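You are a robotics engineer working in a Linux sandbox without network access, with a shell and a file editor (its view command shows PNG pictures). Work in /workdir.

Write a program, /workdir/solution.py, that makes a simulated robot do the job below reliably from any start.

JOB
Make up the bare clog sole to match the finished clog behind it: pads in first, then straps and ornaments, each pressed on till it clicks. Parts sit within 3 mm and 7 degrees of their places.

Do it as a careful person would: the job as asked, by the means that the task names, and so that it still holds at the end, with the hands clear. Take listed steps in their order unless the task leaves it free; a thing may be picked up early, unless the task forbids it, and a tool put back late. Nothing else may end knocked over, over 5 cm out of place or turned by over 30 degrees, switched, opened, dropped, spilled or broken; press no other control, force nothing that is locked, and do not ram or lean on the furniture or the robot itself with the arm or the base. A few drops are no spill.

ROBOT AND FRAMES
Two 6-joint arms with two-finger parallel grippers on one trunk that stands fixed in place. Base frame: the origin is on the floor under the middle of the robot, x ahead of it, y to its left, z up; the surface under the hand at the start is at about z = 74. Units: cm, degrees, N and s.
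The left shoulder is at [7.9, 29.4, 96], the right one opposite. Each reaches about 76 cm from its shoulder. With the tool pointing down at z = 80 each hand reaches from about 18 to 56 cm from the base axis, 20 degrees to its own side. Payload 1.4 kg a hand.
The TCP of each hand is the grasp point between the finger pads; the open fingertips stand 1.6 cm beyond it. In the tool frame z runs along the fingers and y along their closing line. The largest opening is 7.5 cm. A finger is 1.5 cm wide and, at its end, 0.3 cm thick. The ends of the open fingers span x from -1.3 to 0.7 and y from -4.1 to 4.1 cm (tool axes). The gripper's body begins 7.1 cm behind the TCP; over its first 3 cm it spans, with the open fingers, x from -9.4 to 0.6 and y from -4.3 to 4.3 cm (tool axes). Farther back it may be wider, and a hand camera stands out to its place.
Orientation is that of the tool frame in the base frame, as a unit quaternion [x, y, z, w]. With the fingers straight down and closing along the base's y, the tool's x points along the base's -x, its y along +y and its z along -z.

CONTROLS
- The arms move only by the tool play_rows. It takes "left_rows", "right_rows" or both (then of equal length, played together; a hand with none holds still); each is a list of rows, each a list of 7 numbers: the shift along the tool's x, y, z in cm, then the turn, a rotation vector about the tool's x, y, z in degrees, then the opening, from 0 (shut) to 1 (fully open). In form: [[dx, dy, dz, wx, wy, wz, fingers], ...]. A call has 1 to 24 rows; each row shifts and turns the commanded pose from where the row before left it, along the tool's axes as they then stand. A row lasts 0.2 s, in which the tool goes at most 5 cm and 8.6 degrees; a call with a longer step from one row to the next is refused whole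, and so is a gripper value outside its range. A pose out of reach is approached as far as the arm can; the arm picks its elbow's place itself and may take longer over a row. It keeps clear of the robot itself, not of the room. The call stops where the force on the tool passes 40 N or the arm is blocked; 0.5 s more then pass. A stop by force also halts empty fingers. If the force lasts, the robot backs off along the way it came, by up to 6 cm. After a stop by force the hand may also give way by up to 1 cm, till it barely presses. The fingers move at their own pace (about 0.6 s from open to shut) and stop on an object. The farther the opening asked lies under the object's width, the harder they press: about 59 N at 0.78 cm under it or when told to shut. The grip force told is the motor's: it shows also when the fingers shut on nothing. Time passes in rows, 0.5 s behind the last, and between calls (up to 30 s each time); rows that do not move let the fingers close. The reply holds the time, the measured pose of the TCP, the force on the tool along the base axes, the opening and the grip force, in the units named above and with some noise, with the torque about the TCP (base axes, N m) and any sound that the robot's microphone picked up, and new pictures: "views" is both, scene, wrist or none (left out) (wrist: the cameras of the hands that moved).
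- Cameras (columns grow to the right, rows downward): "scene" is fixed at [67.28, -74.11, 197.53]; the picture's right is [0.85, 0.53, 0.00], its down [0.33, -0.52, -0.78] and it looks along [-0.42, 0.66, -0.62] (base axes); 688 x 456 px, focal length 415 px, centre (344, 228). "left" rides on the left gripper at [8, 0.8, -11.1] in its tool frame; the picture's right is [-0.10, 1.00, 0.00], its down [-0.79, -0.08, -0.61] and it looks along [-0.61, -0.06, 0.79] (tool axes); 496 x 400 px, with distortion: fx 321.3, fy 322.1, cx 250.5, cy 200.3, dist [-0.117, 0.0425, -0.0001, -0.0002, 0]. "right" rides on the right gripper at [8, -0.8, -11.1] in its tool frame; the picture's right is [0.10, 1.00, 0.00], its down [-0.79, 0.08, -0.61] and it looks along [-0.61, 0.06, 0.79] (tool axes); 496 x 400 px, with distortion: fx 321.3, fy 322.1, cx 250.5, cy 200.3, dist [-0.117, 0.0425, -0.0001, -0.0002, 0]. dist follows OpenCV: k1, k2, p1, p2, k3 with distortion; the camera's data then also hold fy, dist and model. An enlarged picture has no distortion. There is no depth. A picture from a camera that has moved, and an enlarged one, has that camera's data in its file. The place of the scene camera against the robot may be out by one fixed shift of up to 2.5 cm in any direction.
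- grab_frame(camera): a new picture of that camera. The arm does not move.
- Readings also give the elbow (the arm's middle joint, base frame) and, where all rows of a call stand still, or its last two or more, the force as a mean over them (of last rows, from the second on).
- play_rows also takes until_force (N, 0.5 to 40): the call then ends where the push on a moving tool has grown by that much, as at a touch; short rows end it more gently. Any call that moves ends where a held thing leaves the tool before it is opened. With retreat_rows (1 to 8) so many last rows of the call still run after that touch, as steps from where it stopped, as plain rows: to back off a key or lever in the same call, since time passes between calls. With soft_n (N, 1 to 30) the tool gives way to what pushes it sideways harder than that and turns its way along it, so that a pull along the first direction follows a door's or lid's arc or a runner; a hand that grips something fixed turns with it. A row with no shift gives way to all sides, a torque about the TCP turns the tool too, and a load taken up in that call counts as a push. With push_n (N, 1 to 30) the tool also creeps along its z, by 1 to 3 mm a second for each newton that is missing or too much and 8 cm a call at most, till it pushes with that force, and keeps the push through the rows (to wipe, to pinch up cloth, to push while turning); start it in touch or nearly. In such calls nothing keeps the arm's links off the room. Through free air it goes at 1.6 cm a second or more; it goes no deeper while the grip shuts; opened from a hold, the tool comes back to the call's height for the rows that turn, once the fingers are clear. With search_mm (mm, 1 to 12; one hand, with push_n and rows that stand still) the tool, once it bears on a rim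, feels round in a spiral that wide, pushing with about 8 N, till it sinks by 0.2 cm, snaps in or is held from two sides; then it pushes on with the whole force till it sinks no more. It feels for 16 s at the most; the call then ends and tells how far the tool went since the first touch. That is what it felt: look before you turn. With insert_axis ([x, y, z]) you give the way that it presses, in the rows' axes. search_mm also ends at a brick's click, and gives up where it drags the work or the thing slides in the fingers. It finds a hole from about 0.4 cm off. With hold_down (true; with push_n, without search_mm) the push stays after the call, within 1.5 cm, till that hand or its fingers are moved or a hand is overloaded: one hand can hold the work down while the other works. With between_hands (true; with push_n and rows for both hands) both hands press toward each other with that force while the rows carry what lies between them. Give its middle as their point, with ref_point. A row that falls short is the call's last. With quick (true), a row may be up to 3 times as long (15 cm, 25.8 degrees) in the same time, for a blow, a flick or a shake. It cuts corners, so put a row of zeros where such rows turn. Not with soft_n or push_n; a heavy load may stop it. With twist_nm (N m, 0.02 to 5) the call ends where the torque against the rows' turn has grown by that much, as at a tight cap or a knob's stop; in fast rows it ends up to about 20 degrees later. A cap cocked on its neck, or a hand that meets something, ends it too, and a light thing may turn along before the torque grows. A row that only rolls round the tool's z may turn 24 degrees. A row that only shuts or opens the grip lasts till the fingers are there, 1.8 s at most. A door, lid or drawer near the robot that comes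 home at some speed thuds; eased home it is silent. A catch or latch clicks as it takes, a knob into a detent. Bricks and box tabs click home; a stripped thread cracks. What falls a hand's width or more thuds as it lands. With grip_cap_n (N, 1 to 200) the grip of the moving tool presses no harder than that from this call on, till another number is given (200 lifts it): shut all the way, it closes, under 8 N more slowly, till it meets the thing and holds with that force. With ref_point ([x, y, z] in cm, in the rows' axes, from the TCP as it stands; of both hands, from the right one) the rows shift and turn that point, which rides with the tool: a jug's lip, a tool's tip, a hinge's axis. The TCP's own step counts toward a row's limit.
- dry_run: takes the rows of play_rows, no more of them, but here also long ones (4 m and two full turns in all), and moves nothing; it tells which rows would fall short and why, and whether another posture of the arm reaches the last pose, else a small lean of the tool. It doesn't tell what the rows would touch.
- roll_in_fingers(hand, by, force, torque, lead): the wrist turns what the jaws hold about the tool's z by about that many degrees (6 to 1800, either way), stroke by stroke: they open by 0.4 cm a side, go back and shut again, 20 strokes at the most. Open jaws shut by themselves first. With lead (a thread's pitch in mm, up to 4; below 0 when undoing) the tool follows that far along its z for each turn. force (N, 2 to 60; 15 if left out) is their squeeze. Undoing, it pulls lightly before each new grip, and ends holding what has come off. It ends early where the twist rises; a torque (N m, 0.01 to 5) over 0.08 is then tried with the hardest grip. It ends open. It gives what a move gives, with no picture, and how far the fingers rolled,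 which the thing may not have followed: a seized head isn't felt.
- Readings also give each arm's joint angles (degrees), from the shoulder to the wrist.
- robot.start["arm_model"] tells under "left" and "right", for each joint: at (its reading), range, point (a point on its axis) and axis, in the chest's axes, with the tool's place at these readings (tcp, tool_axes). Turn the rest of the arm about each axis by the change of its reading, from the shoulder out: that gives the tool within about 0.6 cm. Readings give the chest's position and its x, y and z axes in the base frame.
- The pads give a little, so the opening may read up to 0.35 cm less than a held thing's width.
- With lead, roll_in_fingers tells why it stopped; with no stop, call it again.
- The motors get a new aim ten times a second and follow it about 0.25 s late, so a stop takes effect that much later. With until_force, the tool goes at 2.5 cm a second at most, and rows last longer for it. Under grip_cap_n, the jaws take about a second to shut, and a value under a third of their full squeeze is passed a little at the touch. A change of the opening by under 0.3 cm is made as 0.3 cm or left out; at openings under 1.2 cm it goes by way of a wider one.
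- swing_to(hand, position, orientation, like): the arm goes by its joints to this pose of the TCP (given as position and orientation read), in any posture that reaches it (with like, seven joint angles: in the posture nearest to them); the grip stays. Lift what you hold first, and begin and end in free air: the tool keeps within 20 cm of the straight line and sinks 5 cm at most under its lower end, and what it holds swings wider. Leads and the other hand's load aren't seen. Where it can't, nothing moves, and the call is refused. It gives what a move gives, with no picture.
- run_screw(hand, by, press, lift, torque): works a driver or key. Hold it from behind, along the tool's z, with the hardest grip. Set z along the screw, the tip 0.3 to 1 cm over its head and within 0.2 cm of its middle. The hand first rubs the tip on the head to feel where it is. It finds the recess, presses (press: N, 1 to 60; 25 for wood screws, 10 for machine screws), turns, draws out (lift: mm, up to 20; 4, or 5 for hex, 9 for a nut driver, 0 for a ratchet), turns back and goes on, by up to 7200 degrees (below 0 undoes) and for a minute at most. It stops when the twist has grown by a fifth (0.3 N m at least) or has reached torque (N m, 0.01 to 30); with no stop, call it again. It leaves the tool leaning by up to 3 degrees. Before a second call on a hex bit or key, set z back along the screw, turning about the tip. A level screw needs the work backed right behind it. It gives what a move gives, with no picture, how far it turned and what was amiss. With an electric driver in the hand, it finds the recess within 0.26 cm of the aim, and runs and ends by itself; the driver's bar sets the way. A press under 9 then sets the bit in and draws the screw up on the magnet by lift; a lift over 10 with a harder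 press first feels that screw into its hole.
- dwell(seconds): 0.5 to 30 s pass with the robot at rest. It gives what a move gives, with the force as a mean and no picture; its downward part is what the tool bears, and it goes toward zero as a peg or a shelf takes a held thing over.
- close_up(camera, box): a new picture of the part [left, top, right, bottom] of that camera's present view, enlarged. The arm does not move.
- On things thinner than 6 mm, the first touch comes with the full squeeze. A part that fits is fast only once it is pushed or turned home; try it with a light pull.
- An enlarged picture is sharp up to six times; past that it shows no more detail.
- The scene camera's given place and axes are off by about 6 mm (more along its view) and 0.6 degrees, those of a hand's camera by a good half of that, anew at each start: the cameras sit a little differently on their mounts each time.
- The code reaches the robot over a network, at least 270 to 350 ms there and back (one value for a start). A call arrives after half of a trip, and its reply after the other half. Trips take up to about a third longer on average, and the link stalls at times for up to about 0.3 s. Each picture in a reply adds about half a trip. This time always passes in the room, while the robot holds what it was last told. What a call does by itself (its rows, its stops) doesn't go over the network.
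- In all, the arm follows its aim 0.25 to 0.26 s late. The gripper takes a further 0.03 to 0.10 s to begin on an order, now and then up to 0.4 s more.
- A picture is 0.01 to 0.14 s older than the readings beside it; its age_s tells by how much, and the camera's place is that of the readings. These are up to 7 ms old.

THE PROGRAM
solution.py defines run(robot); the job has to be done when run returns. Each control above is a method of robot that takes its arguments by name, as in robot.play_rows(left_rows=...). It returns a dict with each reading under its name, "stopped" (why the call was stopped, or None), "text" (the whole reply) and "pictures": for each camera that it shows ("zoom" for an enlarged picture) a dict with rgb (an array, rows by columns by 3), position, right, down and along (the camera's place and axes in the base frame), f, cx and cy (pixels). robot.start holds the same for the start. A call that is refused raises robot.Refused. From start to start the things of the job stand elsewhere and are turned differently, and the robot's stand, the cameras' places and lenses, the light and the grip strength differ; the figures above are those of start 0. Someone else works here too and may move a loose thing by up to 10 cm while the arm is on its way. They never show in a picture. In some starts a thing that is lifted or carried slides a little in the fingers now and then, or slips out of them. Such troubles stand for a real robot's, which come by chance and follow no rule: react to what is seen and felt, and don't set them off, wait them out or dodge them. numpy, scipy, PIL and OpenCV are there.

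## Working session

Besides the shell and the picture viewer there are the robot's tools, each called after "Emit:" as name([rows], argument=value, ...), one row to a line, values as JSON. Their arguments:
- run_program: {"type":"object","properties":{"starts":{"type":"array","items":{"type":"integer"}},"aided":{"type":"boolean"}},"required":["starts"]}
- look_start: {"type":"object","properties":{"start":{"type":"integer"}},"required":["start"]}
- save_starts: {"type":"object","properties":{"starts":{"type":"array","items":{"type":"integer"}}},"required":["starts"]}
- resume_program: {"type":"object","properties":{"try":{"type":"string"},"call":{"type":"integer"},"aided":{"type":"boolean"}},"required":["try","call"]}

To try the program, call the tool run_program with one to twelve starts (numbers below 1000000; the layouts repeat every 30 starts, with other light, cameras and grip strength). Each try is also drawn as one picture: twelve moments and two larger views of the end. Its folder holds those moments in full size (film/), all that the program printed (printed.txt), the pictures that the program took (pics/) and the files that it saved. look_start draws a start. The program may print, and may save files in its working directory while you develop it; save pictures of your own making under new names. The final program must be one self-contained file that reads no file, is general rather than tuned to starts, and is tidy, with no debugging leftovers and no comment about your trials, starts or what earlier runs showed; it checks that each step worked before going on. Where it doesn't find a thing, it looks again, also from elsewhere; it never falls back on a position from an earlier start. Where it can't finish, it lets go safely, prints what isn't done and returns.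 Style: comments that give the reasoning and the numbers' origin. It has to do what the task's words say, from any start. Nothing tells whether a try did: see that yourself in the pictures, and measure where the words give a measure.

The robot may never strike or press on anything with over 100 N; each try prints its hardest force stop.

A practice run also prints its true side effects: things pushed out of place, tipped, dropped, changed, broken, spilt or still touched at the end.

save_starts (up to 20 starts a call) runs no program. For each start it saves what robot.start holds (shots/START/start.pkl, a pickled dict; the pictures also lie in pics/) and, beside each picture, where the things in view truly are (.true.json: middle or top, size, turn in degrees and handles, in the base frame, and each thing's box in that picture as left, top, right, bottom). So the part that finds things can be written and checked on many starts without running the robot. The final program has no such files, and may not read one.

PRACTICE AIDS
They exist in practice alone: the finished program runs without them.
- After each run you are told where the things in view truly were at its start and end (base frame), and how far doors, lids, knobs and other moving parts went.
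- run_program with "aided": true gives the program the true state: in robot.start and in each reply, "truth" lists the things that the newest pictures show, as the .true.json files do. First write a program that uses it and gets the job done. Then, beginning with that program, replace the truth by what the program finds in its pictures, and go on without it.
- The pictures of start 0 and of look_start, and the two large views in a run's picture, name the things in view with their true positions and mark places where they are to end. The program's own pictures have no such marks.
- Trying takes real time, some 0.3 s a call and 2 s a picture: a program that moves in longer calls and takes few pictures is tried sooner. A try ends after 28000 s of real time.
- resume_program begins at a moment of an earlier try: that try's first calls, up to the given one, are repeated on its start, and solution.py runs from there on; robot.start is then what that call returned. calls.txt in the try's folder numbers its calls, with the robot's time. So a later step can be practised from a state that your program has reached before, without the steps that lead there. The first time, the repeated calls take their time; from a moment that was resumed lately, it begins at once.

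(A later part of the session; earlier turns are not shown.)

```bash
cd /workdir && cat src/a_base.py src/b_vision.py
```

```text
"""Make up a clog: two pads, three straps, three ornaments, each pressed home on the bare sole.

The fits have 0.5 mm of play while the arms are off by a centimetre, so nothing is placed by
dead reckoning. Every part and the sole have a small 3-D model that is fitted to the hand camera's
pictures; part and seat are measured in the same picture and the difference is steered to zero.
Units are cm, degrees and newtons. A pose is a 4 x 4 matrix.
"""
import cv2
import numpy as np
from scipy.optimize import least_squares
from scipy.spatial.transform import Rotation


class Setback(Exception):
    """A step didn't work out; the part is looked for afresh and tried again."""


# ----------------------------------------------------------------------------- geometry


def rot(vector):
    """Rotation matrix of a rotation vector in degrees."""
    return cv2.Rodrigues(np.radians(np.asarray(vector, float)))[0]


def rotvec(matrix):
    return Rotation.from_matrix(matrix[:3, :3]).as_rotvec(degrees=True)


def pose(matrix=None, place=(0, 0, 0)):
    out = np.eye(4)
    if matrix is not None:
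        out[:3, :3] = matrix[:3, :3]
    out[:3, 3] = place
    return out


def shift(x=0.0, y=0.0, z=0.0):
    return pose(None, (x, y, z))


def turn(x=0.0, y=0.0, z=0.0):
    return pose(rot((x, y, z)))


def step(six):
    """Pose from a shift and a rotation vector, the order of a row of play_rows."""
    return pose(rot(six[3:]), six[:3])


def unstep(matrix):
    return np.r_[matrix[:3, 3], rotvec(matrix)]


def inv(matrix):
    return pose(matrix[:3, :3].T, -matrix[:3, :3].T @ matrix[:3, 3])


def difference(goal, now):
    """Shift and turn, in the base axes, that take one pose to another."""
    return np.r_[goal[:3, 3] - now[:3, 3], rotvec(goal[:3, :3] @ now[:3, :3].T)]


def apply(matrix, points):
    return np.asarray(points, float) @ matrix[:3, :3].T + matrix[:3, 3]


def unit(vectors):
    return vectors / (np.linalg.norm(vectors, axis=-1, keepdims=True) + 1e-12)


def heading(matrix, axis=0):
    """Direction of one of a pose's axes, seen from above."""
    return np.degrees(np.arctan2(matrix[1, axis], matrix[0, axis]))


def lean(matrix):
    """Angle between a pose's z and the vertical."""
    return np.degrees(np.arccos(np.clip(matrix[2, 2], -1, 1)))


def level(matrix):
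    """The pose with the axis that is nearest to the vertical made vertical."""
    up = matrix[:3, np.abs(matrix[2, :3]).argmax()]
    return pose(rot(np.degrees(np.cross(up, (0, 0, np.sign(up[2]))))) @ matrix[:3, :3], matrix[:3, 3])


def wrap(angle, period=360.0):
    return (angle + period / 2) % period - period / 2


def nearest_rotation(matrix):
    u, _, v = np.linalg.svd(matrix)
    return u @ v


def along_line(points, gap):
    """Points about `gap` apart on a polyline, with its direction at each."""
    points = np.asarray(points, float)
    pieces = np.diff(points, axis=0)
    ends = np.r_[0, np.cumsum(np.linalg.norm(pieces, axis=1))]
    count = max(1, round(ends[-1] / gap))
    at = (np.arange(count) + 0.5) * ends[-1] / count
    i = np.searchsorted(ends, at) - 1
    return points[i] + pieces[i] * ((at - ends[i]) / np.diff(ends)[i])[:, None], unit(pieces[i])


def ellipse(a, b, count=48):
    angle = np.linspace(0, 2 * np.pi, count, endpoint=False)
    return np.c_[a * np.cos(angle), b * np.sin(angle)]


# ----------------------------------------------------------------------------- pictures


class View:
    """One picture with its lens. Points are given in the camera's frame (right, down, along)."""

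    def __init__(self, picture):
        self.rgb = cv2.GaussianBlur(picture["rgb"].astype(np.float32), (0, 0), 0.6)
        self.focal = np.array([picture["f"], picture.get("fy", picture["f"])])
        self.centre = np.array([picture["cx"], picture["cy"]])
        self.k1, self.k2 = picture["dist"][:2] if "dist" in picture else (0.0, 0.0)
        self.size = np.array(self.rgb.shape[1::-1])
        self.dots = None

    def project(self, points):
        flat = points[..., :2] / np.maximum(points[..., 2:], 1.0)
        r2 = np.minimum((flat ** 2).sum(-1, keepdims=True), 1.5)   # the lens model ends at the corners
        return self.centre + self.focal * flat * (1 + self.k1 * r2 + self.k2 * r2 ** 2)

    def rays(self, pixels):
        seen = flat = (np.asarray(pixels, float) - self.centre) / self.focal
        for _ in range(6):
            r2 = (flat ** 2).sum(-1, keepdims=True)
            flat = seen / (1 + self.k1 * r2 + self.k2 * r2 ** 2)
        return np.concatenate([flat, np.ones_like(flat[..., :1])], -1)

    def holds(self, pixels, margin=4):
        return ((pixels > margin) & (pixels < self.size - 1 - margin)).all(-1)

    def blank(self):
        return np.zeros(self.rgb.shape[:2], np.uint8)

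    def bright_dots(self):
        """Centres of the small pale specks in the picture: the straps' stitches."""
        if self.dots is None:
            pale = self.rgb.min(2)
            speck = cv2.morphologyEx(pale, cv2.MORPH_TOPHAT, np.ones((13, 13)))
            half = cv2.dilate(speck, np.ones((7, 7))) / 2
            _, labels, stats, _ = cv2.connectedComponentsWithStats(((speck > half) & (half > 8)).astype(np.uint8))
            weight = (speck - half + 1).ravel()
            sums = [np.bincount(labels.ravel(), weight * k)[1:]
                    for k in (*np.indices(pale.shape).reshape(2, -1)[::-1], 1)]
            sized = (stats[1:, 4] >= 3) & (stats[1:, 4] < 300)
            self.dots = (np.c_[sums[0], sums[1]] / sums[2][:, None])[sized]
        return self.dots


def sample(image, pixels):
    """Bilinear samples of an image at an array of pixels of any shape."""
    if pixels.size == 0:
        return np.zeros(pixels.shape[:-1] + image.shape[2:], image.dtype)
    grid = pixels.astype(np.float32).reshape(-1, pixels.shape[-2], 2)
    out = cv2.remap(image, grid, None, cv2.INTER_LINEAR, borderMode=cv2.BORDER_REPLICATE)
    return out.reshape(pixels.shape[:-1] + image.shape[2:])


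def likeness(colour, rgb):
    """How much pixels look like a material, 0 to 1.

    The tests use differences over the sum of the channels, which shade and exposure leave alone;
    each limit lies about midway between the material and the mat or wood that it is seen against.
    """
    r, g, b = np.moveaxis(rgb, -1, 0)
    total = r + g + b + 30
    warm, sunny = (r - g) / total, (g - b) / total
    if colour == "mat":
        margin = np.minimum(-warm - 0.035, sunny + 0.035)
    elif colour == "wood":
        margin = np.minimum(np.minimum(warm - 0.015, sunny - 0.02), (total - 230) / 1500)
    elif colour == "pad":
        margin = np.minimum(np.minimum(warm - sunny - 0.05, 0.16 + 2 * sunny - warm), (520 - total) / 1500)
    elif colour == "red":
        margin = warm - 2 * np.abs(sunny) - 0.12
    elif colour == "blue":
        margin = np.minimum(-sunny - 0.07, -warm - sunny - 0.13)
    elif colour == "yellow":
        margin = np.minimum(np.minimum(sunny - warm - 0.01, warm + 0.025), sunny - 0.035)
    elif colour == "white":
        margin = np.minimum((np.minimum(r, b) - 135) / 900, 0.075 - np.abs(warm) - np.abs(sunny))
    elif colour == "bright":
        margin = np.minimum(warm + 0.04, (r - 60) / 900)
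    else:       # the dark grey fingers
        margin = np.minimum(warm + 0.05, (330 - total) / 1500)
    return 1 / (1 + np.exp(np.clip(-50 * margin, -30, 30)))


def find_edges(view, pixels, normals, reach, colour, plain=False):
    """Where, along each outward normal, the material ends: offsets in pixels, and which were found.

    A plain edge is one where the material only has to get darker (a rim of the wooden sole).
    Colour picks the edge; its place is the peak of the plain gradient, which has no bias.
    """
    offsets = np.arange(-reach - 3, reach + 3.01, 0.5)
    line = pixels[:, None] + normals[:, None] * offsets[None, :, None]
    sideways = normals[:, None, ::-1] * (1, -1)
    strip = sum(sample(view.rgb, line + k * sideways) for k in (-1, 0, 1)) / 3
    alike, fall = likeness(colour, strip), strip[:, 4:-8] - strip[:, 8:-4]
    if plain:
        slope, trust = fall.sum(2) / 1.7, alike[:, :-12]
    else:
        slope, trust = np.linalg.norm(fall, axis=2), alike[:, :-12] * (1 - 0.6 * alike[:, 12:])
    offsets, i = offsets[6:-6], np.arange(len(pixels))
    best = np.sqrt(np.maximum(slope, 0)) * trust * np.exp(-0.5 * (offsets / reach) ** 2)
    k = np.clip(best.argmax(1), 1, len(offsets) - 2)
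    trusted = trust[i, k] > 0.25
    for _ in range(3):
        k = np.clip(k + np.sign(slope[i, k + 1] - slope[i, k - 1]).astype(int)
                    * (np.maximum(slope[i, k + 1], slope[i, k - 1]) > slope[i, k]), 1, len(offsets) - 2)
    before, peak, after = slope[i, k - 1], slope[i, k], slope[i, k + 1]
    fraction = np.clip(0.5 * (before - after) / np.minimum(before - 2 * peak + after, -1e-6), -1, 1)
    return offsets[k] + 0.5 * fraction, trusted & (peak > 6) & (peak >= before) & (peak >= after)


class Solid:
    """A closed surface through a stack of rings, for outlines and for what it hides."""

    def __init__(self, rings):
        rings = np.asarray(rings, float)
        caps = np.repeat(rings.mean(1, keepdims=True), rings.shape[1], 1)
        rings = np.concatenate([caps[:1], rings, caps[-1:]])
        self.points = rings.reshape(-1, 3)
        here = np.arange(len(self.points)).reshape(rings.shape[:2])
        beside = np.roll(here, -1, 1)
        self.faces = np.stack([here[:-1], beside[:-1], beside[1:], here[1:]], -1).reshape(-1, 4)
        corners = self.points[self.faces]
        self.middles = corners.mean(1)
        normals = np.cross(corners[:, 2] - corners[:, 0], corners[:, 3] - corners[:, 1])
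        self.normals = unit(normals) * np.sign((normals * self.middles).sum())
        face = here[:-1]
        # Each edge: its two points, then the two faces that meet in it.
        self.edges = np.concatenate([
            np.stack([here[1:-1], beside[1:-1], face[:-1], face[1:]], -1).reshape(-1, 4),
            np.stack([here[1:-2], here[2:-1], face[1:-1], np.roll(face, 1, 1)[1:-1]], -1).reshape(-1, 4)])

    @classmethod
    def prism(cls, outline, levels):
        """An outline drawn up through (height, scale) levels."""
        return cls([np.c_[outline * scale, np.full(len(outline), z)] for z, scale in levels])

    def facing(self, seen_at):
        return ((self.middles - inv(seen_at)[:3, 3]) * self.normals).sum(1) < 0

    def paint(self, view, seen_at, mask):
        pixels = np.round(view.project(apply(seen_at, self.points)) * 16).astype(np.int32)
        for corners in pixels[self.faces[self.facing(seen_at)]]:
            cv2.fillConvexPoly(mask, corners, 1, cv2.LINE_8, 4)
        return mask

    def outline(self, view, seen_at):
        """Points on the outline every 5 pixels: on the solid, in the picture, and their outward normals."""
        facing = self.facing(seen_at)
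        edges = self.edges[facing[self.edges[:, 2]] != facing[self.edges[:, 3]]]
        pixels = view.project(apply(seen_at, self.points))
        pieces = pixels[edges[:, 1]] - pixels[edges[:, 0]]
        ends = np.r_[0, np.cumsum(np.linalg.norm(pieces, axis=1))]
        at = np.arange(1, ends[-1], np.clip(ends[-1] / 60, 1, 5))
        i = np.searchsorted(ends, at) - 1
        share = ((at - ends[i]) / np.diff(ends)[i])[:, None]
        edges = edges[i]
        points = self.points[edges[:, 0]] * (1 - share) + self.points[edges[:, 1]] * share
        pixels = view.project(apply(seen_at, points))
        bulge = points + 0.01 * (self.normals[edges[:, 2]] + self.normals[edges[:, 3]])
        normals = unit(pieces[i])[:, ::-1] * (1, -1)
        normals *= np.sign(((view.project(apply(seen_at, bulge)) - pixels) * normals).sum(1))[:, None]
        return points, pixels, normals


class Cues:
    """What a picture says about a model: points on it, each seen so far off along a direction."""

    def __init__(self, view, hidden, reach):
        self.view, self.hidden, self.reach = view, hidden, reach
        self.rows, self.wanted = [], 0
        self.seat = np.eye(4)    # while a seated part adds its cues to the sole's: its place there
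        self.floor = -np.inf     # below this height a seated part is inside the sole

    def in_sight(self, points, pixels):
        return self.view.holds(pixels) & (sample(self.hidden, pixels) == 0) & (points[:, 2] > self.floor)

    def edges(self, points, pixels, normals, colour, plain=False, noise=1.0):
        keep = self.in_sight(points, pixels)
        if keep.any():
            points, pixels, normals = points[keep], pixels[keep], normals[keep]
            offsets, found = find_edges(self.view, pixels, normals, self.reach, colour, plain)
            self.add(points[found], (pixels + normals * offsets[:, None])[found], normals[found], noise)
            self.wanted += len(points)

    def outline(self, solid, seen_at, colour, noise=1.0):
        points, pixels, normals = solid.outline(self.view, seen_at)
        outer = sample(solid.paint(self.view, seen_at, self.view.blank()), pixels + 2.5 * normals) == 0
        self.edges(points[outer], pixels[outer], normals[outer], colour, noise=noise)

    def rim(self, points, outward, seen_at, colour, plain=True, noise=1.0):
        """An edge of a level face; `outward` lies in the face and points away from its material."""
        pixels = self.view.project(apply(seen_at, points))
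        ahead = self.view.project(apply(seen_at, points + 0.01 * np.cross(outward, (0, 0, 1)))) - pixels
        normals = unit(ahead)[:, ::-1] * (1, -1)
        beyond = self.view.project(apply(seen_at, points + 0.01 * outward)) - pixels
        self.edges(points, pixels, normals * np.sign((normals * beyond).sum(1))[:, None], colour, plain, noise)

    def dots(self, points, pixels):
        """Stitches: each takes the nearest speck, and fixes both image axes."""
        specks = self.view.bright_dots()
        keep = self.in_sight(points, pixels)
        if len(specks) and keep.any():
            gaps = np.linalg.norm(pixels[keep, None] - specks, axis=2)
            near = gaps.min(1) < self.reach
            for axis in np.eye(2):
                self.add(points[keep][near], specks[gaps.argmin(1)[near]], np.tile(axis, (near.sum(), 1)), 0.35)
            self.wanted += 2 * keep.sum()

    def add(self, points, pixels, normals, noise):
        self.rows.append(np.c_[apply(self.seat, points), pixels, normals, np.full(len(points), noise)])


class Fit:
    """A model's pose in the camera's frame, refined on a picture from a guess.

    `spread` says how far the guess may be off, along and about `axes` (given in the camera's frame); it
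    keeps whatever the picture can't tell near the guess. `score` is the share of the visible features
    that were found where the result puts them, and `count` their number.
    """

    def __init__(self, model, view, guess, axes, spread, reaches, hidden=None, start=None):
        self.pose = guess if start is None else start
        self.score, self.count = 0.0, 0
        hidden = view.blank() if hidden is None else hidden
        turned = np.kron(np.eye(2), guess[:3, :3].T @ axes[:3, :3]) / spread
        stiffness = turned @ turned.T
        for reach in reaches:
            cues = Cues(view, hidden, reach)
            model.look_for(cues, self.pose)
            rows = np.concatenate(cues.rows + [np.zeros((0, 8))])
            if len(rows) < 10:
                self.score, self.count = 0.0, 0
                return
            points, pixels, normals, noise = rows[:, :3], rows[:, 3:5], rows[:, 5:7], rows[:, 7]
            for _ in range(4):
                seen = apply(self.pose, points)
                miss = ((view.project(seen) - pixels) * normals).sum(1)
                pull = normals * view.focal / seen[:, 2:]
                pull = np.c_[pull, -(pull * seen[:, :2]).sum(1) / seen[:, 2]] @ self.pose[:3, :3]
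                slopes = np.c_[pull, np.radians(np.cross(points, pull))]
                # Cauchy weights drop false edges; a wide search makes all of them less certain.
                scale = max(0.6, reach / 4)
                weight = 1 / (1 + (miss / scale) ** 2) / (noise * scale * 2) ** 2
                drift = unstep(inv(guess) @ self.pose)
                change = np.linalg.solve(slopes.T * weight @ slopes + stiffness,
                                         slopes.T @ (weight * miss) + stiffness @ drift)
                self.pose = self.pose @ step(-change)
            self.count = int((np.abs(miss) < 1.3).sum())
            self.score = self.count / cues.wanted
```

```bash
cd /workdir && cat src/c_models.py src/d_arm.py
```

```text
# ----------------------------------------------------------------------------- the clog
# All sizes were measured by fitting these same models to close-ups taken from several sides.

BENCH_Z = 74.0
SOLE_HEIGHT, CLOG_HEIGHT = 3.4, 9.6
RISER = (28.0, 12.5, 4.0)          # the block that the finished clog stands on
PLAY = 0.05                        # between a part and the wall of its slot or recess
# The sole's frame lies in its flat top, x towards the toe.
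SOLE_OUTLINE = np.array([
    (12.68, 0.26), (12.58, 1.45), (12.27, 2.17), (11.71, 2.75), (10.44, 3.56), (9.06, 4.15), (7.7, 4.47),
    (4.93, 4.84), (3.64, 4.68), (1.89, 4.31), (-1.39, 3.42), (-3.0, 3.03), (-5.34, 3.04), (-6.94, 2.97),
    (-8.53, 2.83), (-10.45, 2.31), (-11.28, 1.94), (-12.01, 1.41), (-12.33, 0.79), (-12.43, -0.1),
    (-12.34, -0.99), (-11.96, -1.68), (-11.33, -2.16), (-9.78, -2.83), (-8.74, -3.16), (-7.46, -3.36),
    (-6.17, -3.49), (-2.97, -3.65), (-0.24, -4.23), (1.63, -4.57), (3.31, -4.81), (5.0, -4.9),
    (7.54, -4.34), (8.97, -3.91), (10.58, -3.1), (11.79, -2.21), (12.24, -1.68), (12.58, -0.97)])
LYING = shift(z=1.0) @ turn(y=90)  # a strap on its side, its crown towards x


def level_rim(outline, z, gap, hole=False):
    """Points along a closed anticlockwise outline, and at each the direction away from the material."""
    points, ahead = along_line(np.vstack([outline, outline[:1]]), gap)
    outward = ahead[:, ::-1] * ((-1, 1) if hole else (1, -1))
    return np.c_[points, np.full(len(points), z)], np.c_[outward, np.zeros(len(points))]


class Part:
    """A loose part. Its frame lies in the middle of its underside, z up."""

    rests = (np.eye(4),)              # the ways in which it can lie on a level surface
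    depth = 0.0                       # how far it goes in, from the first touch to its seat
    caught = 0.0                      # once it has sunk this far, it has found the hole

    def __init__(self, name, colour, solid, seat, symmetry):
        self.name, self.colour, self.solid = name, colour, solid
        self.seat = seat              # its place in the sole's frame
        self.symmetry = symmetry      # a turn about z after which it looks the same
        self.height = solid.points[:, 2].max()
        self.boxes = [(solid.points.min(0), solid.points.max(0))]
        self.pose = None              # where it is known to be, in the base frame
        self.last = None              # where it was before it went missing
        self.seated = False

    def lose(self, spot):
        self.pose, self.last, self.seated = None, spot[:2], False

    def paint(self, view, seen_at, mask):
        return self.solid.paint(view, seen_at, mask)

    def look_for(self, cues, seen_at):
        cues.floor = self.depth + 0.1 if self.seated else -np.inf
        cues.outline(self.solid, seen_at, self.colour)


class Pad(Part):
    """An oval 0.8 thick. In the finished clog it stands 0.2 to 0.3 proud of the sole."""

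    depth, caught = 0.6, 0.24

    def __init__(self, name, length, width, x, y):
        self.edge = ellipse(length / 2, width / 2)
        self.length, self.width, self.rim = length, width, level_rim(self.edge, 0.8, 0.2)
        super().__init__(name, "pad", Solid.prism(self.edge, [(0, 1), (0.8, 1)]), shift(x, y, -self.depth), 180)

    def holes(self):
        return [self.edge + PLAY * unit(self.edge) + self.seat[:2, 3]]

    def look_for(self, cues, seen_at):
        """Besides the outline, the near edge of its top, which is lighter than its side."""
        super().look_for(cues, seen_at)
        points, outward = self.rim
        near = (unit(inv(seen_at)[:3, 3] - points) * outward).sum(1) > 0.25
        cues.rim(points[near], outward[near], seen_at, "pad")


class Strap(Part):
    """A rigid arch, 2 wide (x) and 0.4 thick: two straight legs under a slightly squared half ellipse."""

    rests = (np.eye(4), LYING)
    width, depth, caught = 2.0, 1.0, 0.5

    def __init__(self, colour, half_span, leg, rise, x, y):
        self.half_span, self.leg, self.rise = half_span, leg, rise
        middle, outward = self.arch(np.linspace(0, 180, 25))
        middle = np.vstack([(half_span, 0), (half_span, 0.17), middle, (-half_span, 0.17), (-half_span, 0)])
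        outward = np.vstack([(1, 0), (1, 0), outward, (-1, 0), (-1, 0)])
        section = np.array([(1, .155), (.955, .2), (-.955, .2), (-1, .155),
                            (-1, -.155), (-.955, -.2), (.955, -.2), (1, -.155)])
        taper = np.r_[0.5, np.ones(len(middle) - 2), 0.5]      # the feet are chamfered
        rings = [np.c_[section[:, 0], m + k * section[:, 1:] * o] for m, o, k in zip(middle, outward, taper)]
        super().__init__(colour + " strap", colour, Solid(rings), shift(x, y, -self.depth), 180)
        # The brass stud for an ornament, and its washer.
        self.stud = Solid.prism(ellipse(0.3, 0.3, 12), [(self.height, 2), (self.height + 0.1, 1), (self.height + 0.55, 1)])
        self.boxes[0][1][2] += 0.55
        # Two rows of 25 stitches, 0.75 to either side and evenly spread over the arch's angle.
        middle, outward = self.arch(np.linspace(5, 175, 25))
        self.stitches = np.vstack([np.c_[np.full(25, side), middle + 0.22 * outward] for side in (-0.752, 0.752)])
        self.stitch_normals = np.tile(np.c_[np.zeros(25), outward], (2, 1))

    def arch(self, angles):
        """Points (y, z) on the arch's middle line, and its outward normals."""
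        cos, sin, power = np.cos(np.radians(angles)), np.maximum(np.sin(np.radians(angles)), 1e-9), 0.82
        return (np.c_[self.half_span * cos, self.leg + self.rise * sin ** power],
                unit(np.c_[self.rise * power * sin ** (power - 1) * cos, self.half_span * sin]))

    def holes(self):
        corners = np.array([(1, 1), (-1, 1), (-1, -1), (1, -1)]) * (1 + PLAY, 0.2 + PLAY)
        return [corners + self.seat[:2, 3] + (0, side * self.half_span) for side in (-1, 1)]

    def paint(self, view, seen_at, mask):
        return self.stud.paint(view, seen_at, super().paint(view, seen_at, mask))

    def look_for(self, cues, seen_at):
        others = cues.hidden
        cues.hidden = others | cv2.dilate(self.stud.paint(cues.view, seen_at, cues.view.blank()), np.ones((5, 5)))
        super().look_for(cues, seen_at)
        seen = apply(seen_at, self.stitches)
        # Stitches count once the outline has settled, if they face the camera and show as separate specks.
        if cues.reach <= 4 and cues.view.focal[0] / seen_at[2, 3] > 22:
            facing = (unit(seen) * (self.stitch_normals @ seen_at[:3, :3].T)).sum(1) < -0.3
            cues.dots(self.stitches[facing], cues.view.project(seen[facing]))
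        cues.hidden = others


class Ornament(Part):
    """A button 0.8 high with a low dome on top and a socket for a strap's stud below."""

    depth, caught = 0.5, 0.25

    def __init__(self, name, colour, edge, width, symmetry):
        self.width = width
        super().__init__(name, colour, Solid.prism(edge, [(0, 1), (0.8, 1)]), None, symmetry)
        self.rims = level_rim(edge, 0.8, 0.1), level_rim(ellipse(0.485, 0.485), 0.8, 0.15, hole=True)
        self.strap = None

    def look_for(self, cues, seen_at):
        """Its sides are dim, but its flat top is brighter than both its dome and all around it."""
        for rim in self.rims:
            cues.rim(*rim, seen_at, "bright")


def make_parts():
    """The pads, the straps from the lowest to the highest, and the ornaments."""
    angle = np.linspace(0, 2 * np.pi, 72, endpoint=False)
    petals = ellipse(1, 1, 72) * (1.158 + 0.34 * np.abs(np.sin(3 * angle)))[:, None]
    pads = [Pad("long pad", 6.2, 4.0, 5.343, 0.087), Pad("round pad", 5.0, 4.2, -7.885, -0.212)]
    straps = [Strap("yellow", 2.983, 1.44, 2.25, 8.746, 0.16), Strap("red", 3.995, 1.5, 3.285, 4.944, 0.0),
              Strap("blue", 3.355, 1.58, 4.41, 1.144, -0.22)]
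    ornaments = [Ornament("brass ornament", "yellow", ellipse(0.84, 0.84, 32), 1.7, 30) for _ in range(2)]
    return pads, straps, ornaments + [Ornament("flower ornament", "white", petals, 2.7, 60)]


class Sole:
    """A sole with whatever is already seated on it."""

    def __init__(self, parts):
        self.parts = parts
        self.pose = None
        self.solid = Solid.prism(SOLE_OUTLINE, [(-SOLE_HEIGHT, 1), (0, 1)])
        self.boxes = [(np.array([x0, -y, -SOLE_HEIGHT]), np.array([x1, y, 0]))
                      for x0, x1, y in ((-12.5, -1.5, 3.7), (-1.5, 10, 4.9), (10, 12.7, 3.6))]
        self.outline = level_rim(SOLE_OUTLINE, 0, 0.4)
        self.rims = {part: [np.concatenate(k) for k in zip(*(level_rim(h, 0, 0.25, True) for h in part.holes()))]
                     for part in parts if not isinstance(part, Ornament)}

    def put(self, place):
        self.pose = place
        for part in self.parts:
            if part.seated:
                part.pose = place @ part.seat

    def paint(self, view, seen_at, mask):
        return self.solid.paint(view, seen_at, mask)

    def look_for(self, cues, seen_at):
        others, covered = cues.hidden, cues.view.blank()
        standing = [part for part in self.parts if part.seated and not isinstance(part, Pad)]
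        # Ornaments hide straps, and a strap those that are farther from the camera.
        for part in sorted(standing, key=lambda part: (isinstance(part, Strap),
                                                       np.linalg.norm(apply(seen_at @ part.seat, (0, 0, 3))))):
            if isinstance(part, Strap):
                cues.seat = part.seat
                part.look_for(cues, seen_at @ part.seat)
                cues.seat, cues.floor = np.eye(4), -np.inf
            cues.hidden = others | cv2.dilate(part.paint(cues.view, seen_at @ part.seat, covered), np.ones((7, 7)))
        cues.rim(*self.outline, seen_at, "wood", noise=1.5)
        for part, rim in self.rims.items():
            if not part.seated:
                cues.rim(*rim, seen_at, "wood")
        cues.hidden = others


# ----------------------------------------------------------------------------- the arms

FULL_OPENING = 7.5
TIP = 1.6                          # the fingertips stand this far beyond the TCP
JOINTS = [0, 1, 3, 4, 5, 6]        # the third of the seven listed joints never moves
# Measured by pressing on the bench and by slow sweeps to and fro: a joint's stiffness (N m per
# degree), its backlash behind the reading, and how far its command must lead before it moves.
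STIFFNESS = np.radians([80, 80, 80, 10, 10, 10])
BACKLASH = np.array([0.14, 0.03, 0.01, 0.04, 0.09, 0.06])
DEAD_BAND = np.array([0.27, 0.68, 0.42, 0.38, 0.5, 0.4]) + BACKLASH
CAMERA_AT = (8.7, 0, -12)           # the middle of the camera's case, in the tool's frame
TOUCH = 3.0                        # in free air, friction alone reads as up to 2 N of downward force
UP = np.array([0, 0, 1.0])
DOWN = turn(y=180)                 # the tool pointing down, its camera towards the robot


class Fingers:
    """The two fingers, in the tool's frame."""

    # Height, front, back and thickness of a finger's sections, from its outline in the hand camera.
    SECTIONS = ((TIP, 0.6, -0.8, 0.24), (-1.23, 0.62, -2.66, 0.74), (-6.0, 0.63, -5.77, 2.7))

    def __init__(self, gap):
        inner = gap / 2 + 0.025
        self.solids = [Solid([[(front, side * inner, z), (front, side * (inner + thick), z),
                               (back, side * (inner + min(thick, 0.3)), z), (back, side * inner, z)]
                              for z, front, back, thick in self.SECTIONS]) for side in (-1, 1)]
        box = np.array([(1, 1), (-1, 1), (-1, -1), (1, -1)]) * (5.2, max(inner + 3.3, 4.8)) + (-4.3, 0)
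        self.body = Solid.prism(box, [(-9, 1), (-5.5, 1)])
        # Balls (x, y, z, radius) that cover the fingers, the gripper's body and the camera on its stalk.
        balls = []
        for z in (1.3, 0.6, -0.3, -1.3, -2.8, -4.4, -6.0):
            back, thick = np.interp(-z, [-TIP, 1.23, 6], [-0.8, -3.0, -8.0]), np.interp(-z, [-TIP, 1.23, 6], [.5, .8, 2.7])
            balls += [(x, side * (inner + thick / 2), z, thick / 2)
                      for side in (-1, 1) for x in np.linspace(back + thick / 2, 0.6 - thick / 2, 3)]
        balls += [(x, y, -8.6, 1.6) for x in (-7.8, -4.4, -1) for y in (-2.9, 0, 2.9)]
        balls += [(-4.4, 0, z, 4.0) for z in (-12, -16, -20)]
        self.balls = np.array(balls + [(*CAMERA_AT, 2.3), (5.5, 0, -13.5, 1.5), (2, 0, -14, 1.5)])

    def look_for(self, cues, seen_at):
        others = cues.hidden
        cues.hidden = cv2.dilate(self.body.paint(cues.view, seen_at, cues.view.blank()), np.ones((41, 41)))
        for solid in self.solids:
            cues.outline(solid, seen_at, "finger")
        cues.hidden = others

    def paint(self, view, seen_at, mask):
        for solid in self.solids + [self.body]:
            solid.paint(view, seen_at, mask)
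        return mask


class Shot:
    """A hand camera's picture together with the state of the arm that took it."""

    def __init__(self, arm, picture):
        self.arm, self.view = arm, View(picture)
        self.joints, self.fingers = arm.q, Fingers(max(arm.gap, 0.0))
        self.part, self.held = arm.part, arm.held

    @property
    def camera(self):
        return self.arm.chain(self.joints + self.arm.offsets)[0] @ self.arm.mount

    def hidden(self, others=(), margin=3):
        """Mask of what the hand covers, and of what other things (thing, pose in the base frame) cover."""
        mask, to_camera = self.fingers.paint(self.view, inv(self.arm.mount), self.view.blank()), inv(self.camera)
        if self.part:
            self.part.paint(self.view, inv(self.arm.mount) @ self.held, mask)
        for thing, place in others:
            if apply(to_camera, place[:3, 3])[2] > 6:
                thing.paint(self.view, to_camera @ place, mask)
        return cv2.dilate(mask, np.ones((2 * margin + 1,) * 2))


class Arm:
    """One arm. It is steered by its joint angles, since its errors (offsets, friction, give) lie there.

    `q` are the angles as read and `aim` as commanded. Poses are true ones: they include the joint
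    offsets and the camera's mount that calibration finds.
    """

    def __init__(self, robot, side):
        self.robot, self.side = robot, side
        start = robot.start
        model = start["arm_model"][side]
        chest = pose(np.transpose(start["chest axes"]), start["chest position"])
        self.zero, self.range = np.array(model["at"])[JOINTS], np.array(model["range"])[JOINTS]
        self.points = apply(chest, np.array(model["point"])[JOINTS])
        self.axes = unit(np.array(model["axis"])[JOINTS] @ chest[:3, :3].T)
        self.flange = chest @ pose(nearest_rotation(np.transpose(model["tool_axes"])), model["tcp"])
        self.offsets, self.bias = np.zeros(6), np.zeros(6)
        self.q = self.aim = self.zero
        self.opening = FULL_OPENING
        self.part, self.held = None, None       # what it holds, and that part's pose in the tool's frame
        self.grip_gap = 0.0                     # the fingers' gap when they had shut on it
        self.clicked = self.stopped = False
        self.read(start)
        self.aim = self.q
        picture = start["pictures"][side]
        axes = nearest_rotation(np.transpose([picture["right"], picture["down"], picture["along"]]))
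        self.given_mount = self.mount = inv(self.chain(self.q)[0]) @ pose(axes, picture["position"])

    def links(self, angles):
        """The tool's pose, and a point on each joint's axis with its direction."""
        matrix, place, points, axes = np.eye(3), np.zeros(3), [], []
        for point, axis, angle in zip(self.points, self.axes, angles - self.zero):
            points.append(matrix @ point + place)
            axes.append(matrix @ axis)
            matrix = matrix @ rot(axis * angle)
            place = points[-1] - matrix @ point
        return pose(matrix, place) @ self.flange, points, axes

    def chain(self, angles):
        """The tool's pose, and its shift and turn (base axes) for a degree of each joint."""
        tool, points, axes = self.links(angles)
        return tool, np.c_[np.radians(np.cross(axes, tool[:3, 3] - points)), axes].T

    def allows(self, q, margin):
        """Whether the arm can take these angles with `margin` degrees to spare."""
        tool, points, _ = self.links(q)
        upper, camera = unit(points[2] - points[1]), apply(tool, CAMERA_AT) - points[1]
        # Near its full stretch the elbow can't steer the tool any more. Folded up, it brings the
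        # camera to the upper arm, and the robot halts when their middles are 5 cm apart.
        return ((q > self.range[:, 0] + margin).all() and (q < self.range[:, 1] - margin).all()
                and q[2] > 16 + 2.5 * margin
                and np.linalg.norm(camera - upper * np.clip(camera @ upper, -6, 26)) > 6 + margin / 3)

    def tool(self, q=None):
        return self.chain(self.offsets + (self.q if q is None else q))[0]

    def solve(self, goal, near=None, margin=4.0):
        """Readings at which the tool has this pose; None if that is within `margin` degrees of a joint's end."""
        if near is None:
            out = goal[:3, 3] - self.points[0]
            bearing = np.degrees(np.arctan2(out[1], out[0]))
            near = (bearing * self.axes[0, 2], 35, 80, 55, 90, wrap(heading(goal, 1) - 90 - bearing))
        angles, weights = near + self.offsets, np.array([1, 1, 1, 0.3, 0.3, 0.3])
        for _ in range(14):
            tool, rates = self.chain(angles)
            miss, rates = difference(goal, tool) * weights, rates * weights[:, None]
            if np.linalg.norm(miss) < 0.002:
                return angles - self.offsets if self.allows(angles - self.offsets, margin) else None
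            change = np.linalg.solve(rates.T @ rates + 1e-5 * np.eye(6), rates.T @ miss)
            angles = angles + change * min(1, 25 / np.abs(change).max())
        return None

    def read(self, reply):
        """Take in a reply. Joint angles and the tool's pose are both rounded, so they are merged."""
        side = self.side
        q = np.array(reply[side + "_joint angles"])[JOINTS]
        told = pose(Rotation.from_quat(reply[side + "_orientation"]).as_matrix(), reply[side + "_position"])
        tool, rates = self.chain(q)
        weights = 0.05 / np.array([0.012, 0.012, 0.012, 0.06, 0.06, 0.06])
        rates, miss = rates * weights[:, None], difference(told, tool) * weights
        q = q + np.linalg.solve(rates.T @ rates + np.eye(6), rates.T @ miss)
        self.q = np.clip(self.q, q - BACKLASH, q + BACKLASH)
        self.gap = reply[side + "_grip_width"]
        self.load = reply[side + "_wrist_force"][2]        # how hard the tool bears down
        self.listen(reply)

    def listen(self, reply):
        self.clicked |= any(sound in str(reply.get("heard")) for sound in ("snap", "click"))
        return reply

    def play(self, aims, opening=None):
        """Command these joint angles, a row each."""
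        self.opening = self.opening if opening is None else float(np.clip(opening, 0, FULL_OPENING))
        aims = list(aims)
        while aims:
            rows, last = [], self.aim
            while aims and len(rows) < 24:
                share = 1.0
                while True:      # a row may go 5 cm and 8.6 degrees
                    aim = last + share * (aims[0] - last)
                    row = unstep(inv(self.chain(last)[0]) @ self.chain(aim)[0])
                    if np.linalg.norm(row[:3]) < 4.8 and np.linalg.norm(row[3:]) < 8.4:
                        break
                    share *= 0.7
                if share == 1.0:
                    aims.pop(0)
                rows.append([*map(float, row), self.opening / FULL_OPENING])
                last = aim
            reply = self.robot.play_rows(**{self.side + "_rows": rows})
            self.aim = last
            self.read(reply)
            self.stopped = reply["stopped"] or "out of reach" in reply["text"]
            if self.stopped:     # the robot has then put its command where the tool is
                self.aim, self.bias, aims = self.q, np.zeros(6), []
            if self.part and self.gap < 0.5 * self.grip_gap:
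                self.part.lose(self.tool()[:3, 3])
                self.part = None
                raise Setback("it slipped out of the fingers")

    def follow(self, path, opening=None, learn=True):
        """Go through these angles, each command leading by the joint's dead band."""
        start, lead, aims = self.q, (self.aim - self.q - self.bias) / DEAD_BAND, []
        for before, q in zip([start] + path, path):
            lead = np.clip(np.clip(lead, -1, 1) + (q - before) / 0.06, -1, 1)
            aims.append(q + self.bias + lead * DEAD_BAND)
        self.play(aims, opening)
        if learn and not self.stopped:
            # A joint that has moved shows where the middle of its dead band lies in this posture.
            moved = (np.abs(self.q - start) > 0.2) & (np.abs(lead) == 1)
            self.bias = self.bias + 0.3 * moved * np.clip(path[-1] - self.q, -1.5, 1.5)

    def line(self, goal, pace):
        """Readings along the straight way to a pose, `pace` cm apart; None if a part of it is out of reach."""
        here, q, path = self.tool(), self.q, []
        way = unstep(inv(here) @ goal)
        count = int(np.ceil(max(np.linalg.norm(way[:3]) / pace, np.linalg.norm(way[3:]) / (3 * pace), 1)))
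        for i in range(count):
            q = self.solve(here @ step(way * (i + 1) / count), q, margin=1.0)
            if q is None:
                return None
            path.append(q)
        return path

    def glide(self, goal, pace=1.0):
        path = self.line(goal, pace)
        if path is None:
            raise Setback("a straight move is out of reach")
        self.follow(path)

    def nudge(self, goal, force=0.0):
        """A small step of the command towards a pose, and so much more force downwards.

        Every command comes with a random error that grows with its length, so the last millimetres
        are made in steps of 1.5 mm at most, which take up the dead band bit by bit.
        """
        tool, rates = self.chain(self.q + self.offsets)
        miss = 0.7 * difference(goal, tool)
        for part, most in ((miss[:2], 0.15), (miss[2:3], 0.15), (miss[3:], 0.5)):
            part *= most / max(np.linalg.norm(part), most)
        self.play([self.aim + np.linalg.solve(rates, miss) + self.push_lead(tool[:3, 3], force * -UP)])

    def creep(self, goal):
        """Nudge till the tool is within a millimetre and a degree of a pose, or bears on something."""
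        for _ in range(14):
            if np.abs(difference(goal, self.tool()) / (1, 1, 1, 10, 10, 10)).max() < 0.1 or self.load > 2 * TOUCH:
                break
            self.nudge(goal)

    def touch_down(self, farthest):
        """Go straight down till the tool bears on something; tells whether it did within so many cm."""
        start = self.tool()
        for _ in range(25):
            sunk = start[2, 3] - self.tool()[2, 3]
            if self.load > TOUCH or sunk > farthest:
                break
            self.nudge(shift(z=-sunk - 0.3) @ start)
        return self.load > TOUCH

    def press(self, point, hardest):
        """Bear down on a point, 3 N harder at a time, till it clicks; then ease off.

        The robot gives up once its command leads by 14 cm or 22 degrees, which a leaning tool at full
        stretch reaches at 20 N. So the last of the force is given a little along the fingers, which
        loads the wrist less; at a quarter of the downward force it doesn't slide the sole.
        """
        base, along = self.aim, self.tool()[:3, 2] * (1, 1, 0)
        leads = [self.push_lead(point, 0.7 * max(force - 10, 0) * along - force * UP) for force in range(3, hardest + 1, 3)]
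        eased = base - leads[0] * 0.7
        for lead in leads:
            if self.clicked:
                break
            self.play([base + lead] * 2)
            if self.stopped:
                return
        self.play([self.aim + (eased - self.aim) * share for share in (0.4, 0.7, 1, 1)])

    def push_lead(self, point, force):
        """How far the commands must lead for the tool to bear on a point with just this force."""
        tool, rates = self.chain(self.q + self.offsets)
        moment = np.cross(point - tool[:3, 3], force) / 100
        return (np.degrees(rates[:3]).T @ force / 100 + rates[3:].T @ moment) / STIFFNESS

    def set_fingers(self, opening):
        self.play([self.aim] * 4, opening)      # they take 0.6 s, and may start 0.4 s late

    def shoot(self):
        return Shot(self, self.listen(self.robot.grab_frame(camera=self.side))["pictures"][self.side])

    def zoom(self, shot, point, width):
        """An enlarged picture, `width` cm across, around a point that `shot` shows."""
        seen = apply(inv(shot.camera), point)
        size = shot.view.size * np.clip(width * shot.view.focal[0] / seen[2] / shot.view.size[0], 0.2, 1)
        corner = np.clip(shot.view.project(seen) - size / 2, 0, shot.view.size - size)
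        box = [int(k) for k in (*corner, *(corner + size))]
        return Shot(self, self.listen(self.robot.close_up(camera=self.side, box=box))["pictures"]["zoom"])


def calibrate(arms, sightings, finger_fits):
    """Fit each arm's six joint offsets and its camera's mount; returns the sole's pose and the worst miss.

    Every sighting (shot, fit) shows the same level sole of known height. The spreads are those of the
    robot's description: offsets of some degrees, a camera some millimetres and half a degree off.
    """
    spread = np.r_[[2.0] * 6, [0.35] * 3, [0.4] * 3]
    noise = np.array([0.05, 0.05, 0.05, 0.17, 0.17, 0.12])
    first = sightings[-1][0].camera @ sightings[-1][1].pose

    def misses(x):
        for arm, values in zip(arms, x[3:].reshape(-1, 12) * spread):
            arm.offsets, arm.mount = values[:6], arm.given_mount @ step(values[6:])
        sole = shift(x[0], x[1], BENCH_Z + SOLE_HEIGHT) @ turn(z=x[2])
        out = [unstep(inv(sole) @ shot.camera @ fit.pose) / noise for shot, fit in sightings]
        # The fingers' outline ties the camera to the fingertips much better than it tells a turn.
        out += [unstep(shift(z=-TIP) @ arm.mount @ fit.pose @ shift(z=TIP)) / (0.015, 0.015, 0.015, 0.5, 0.5, 0.3)
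                for arm, fit in finger_fits]
        return np.concatenate(out + [x[3:]])

    result = least_squares(misses, np.r_[first[:2, 3], heading(first), np.zeros(12 * len(arms))],
                           loss="soft_l1", f_scale=2.0, max_nfev=25)
    left = misses(result.x)[:6 * len(sightings)].reshape(-1, 6) * noise
    x, y, yaw = result.x[:3]
    return shift(x, y, BENCH_Z + SOLE_HEIGHT) @ turn(z=yaw), np.linalg.norm(left[:, :3], axis=1).max()
```

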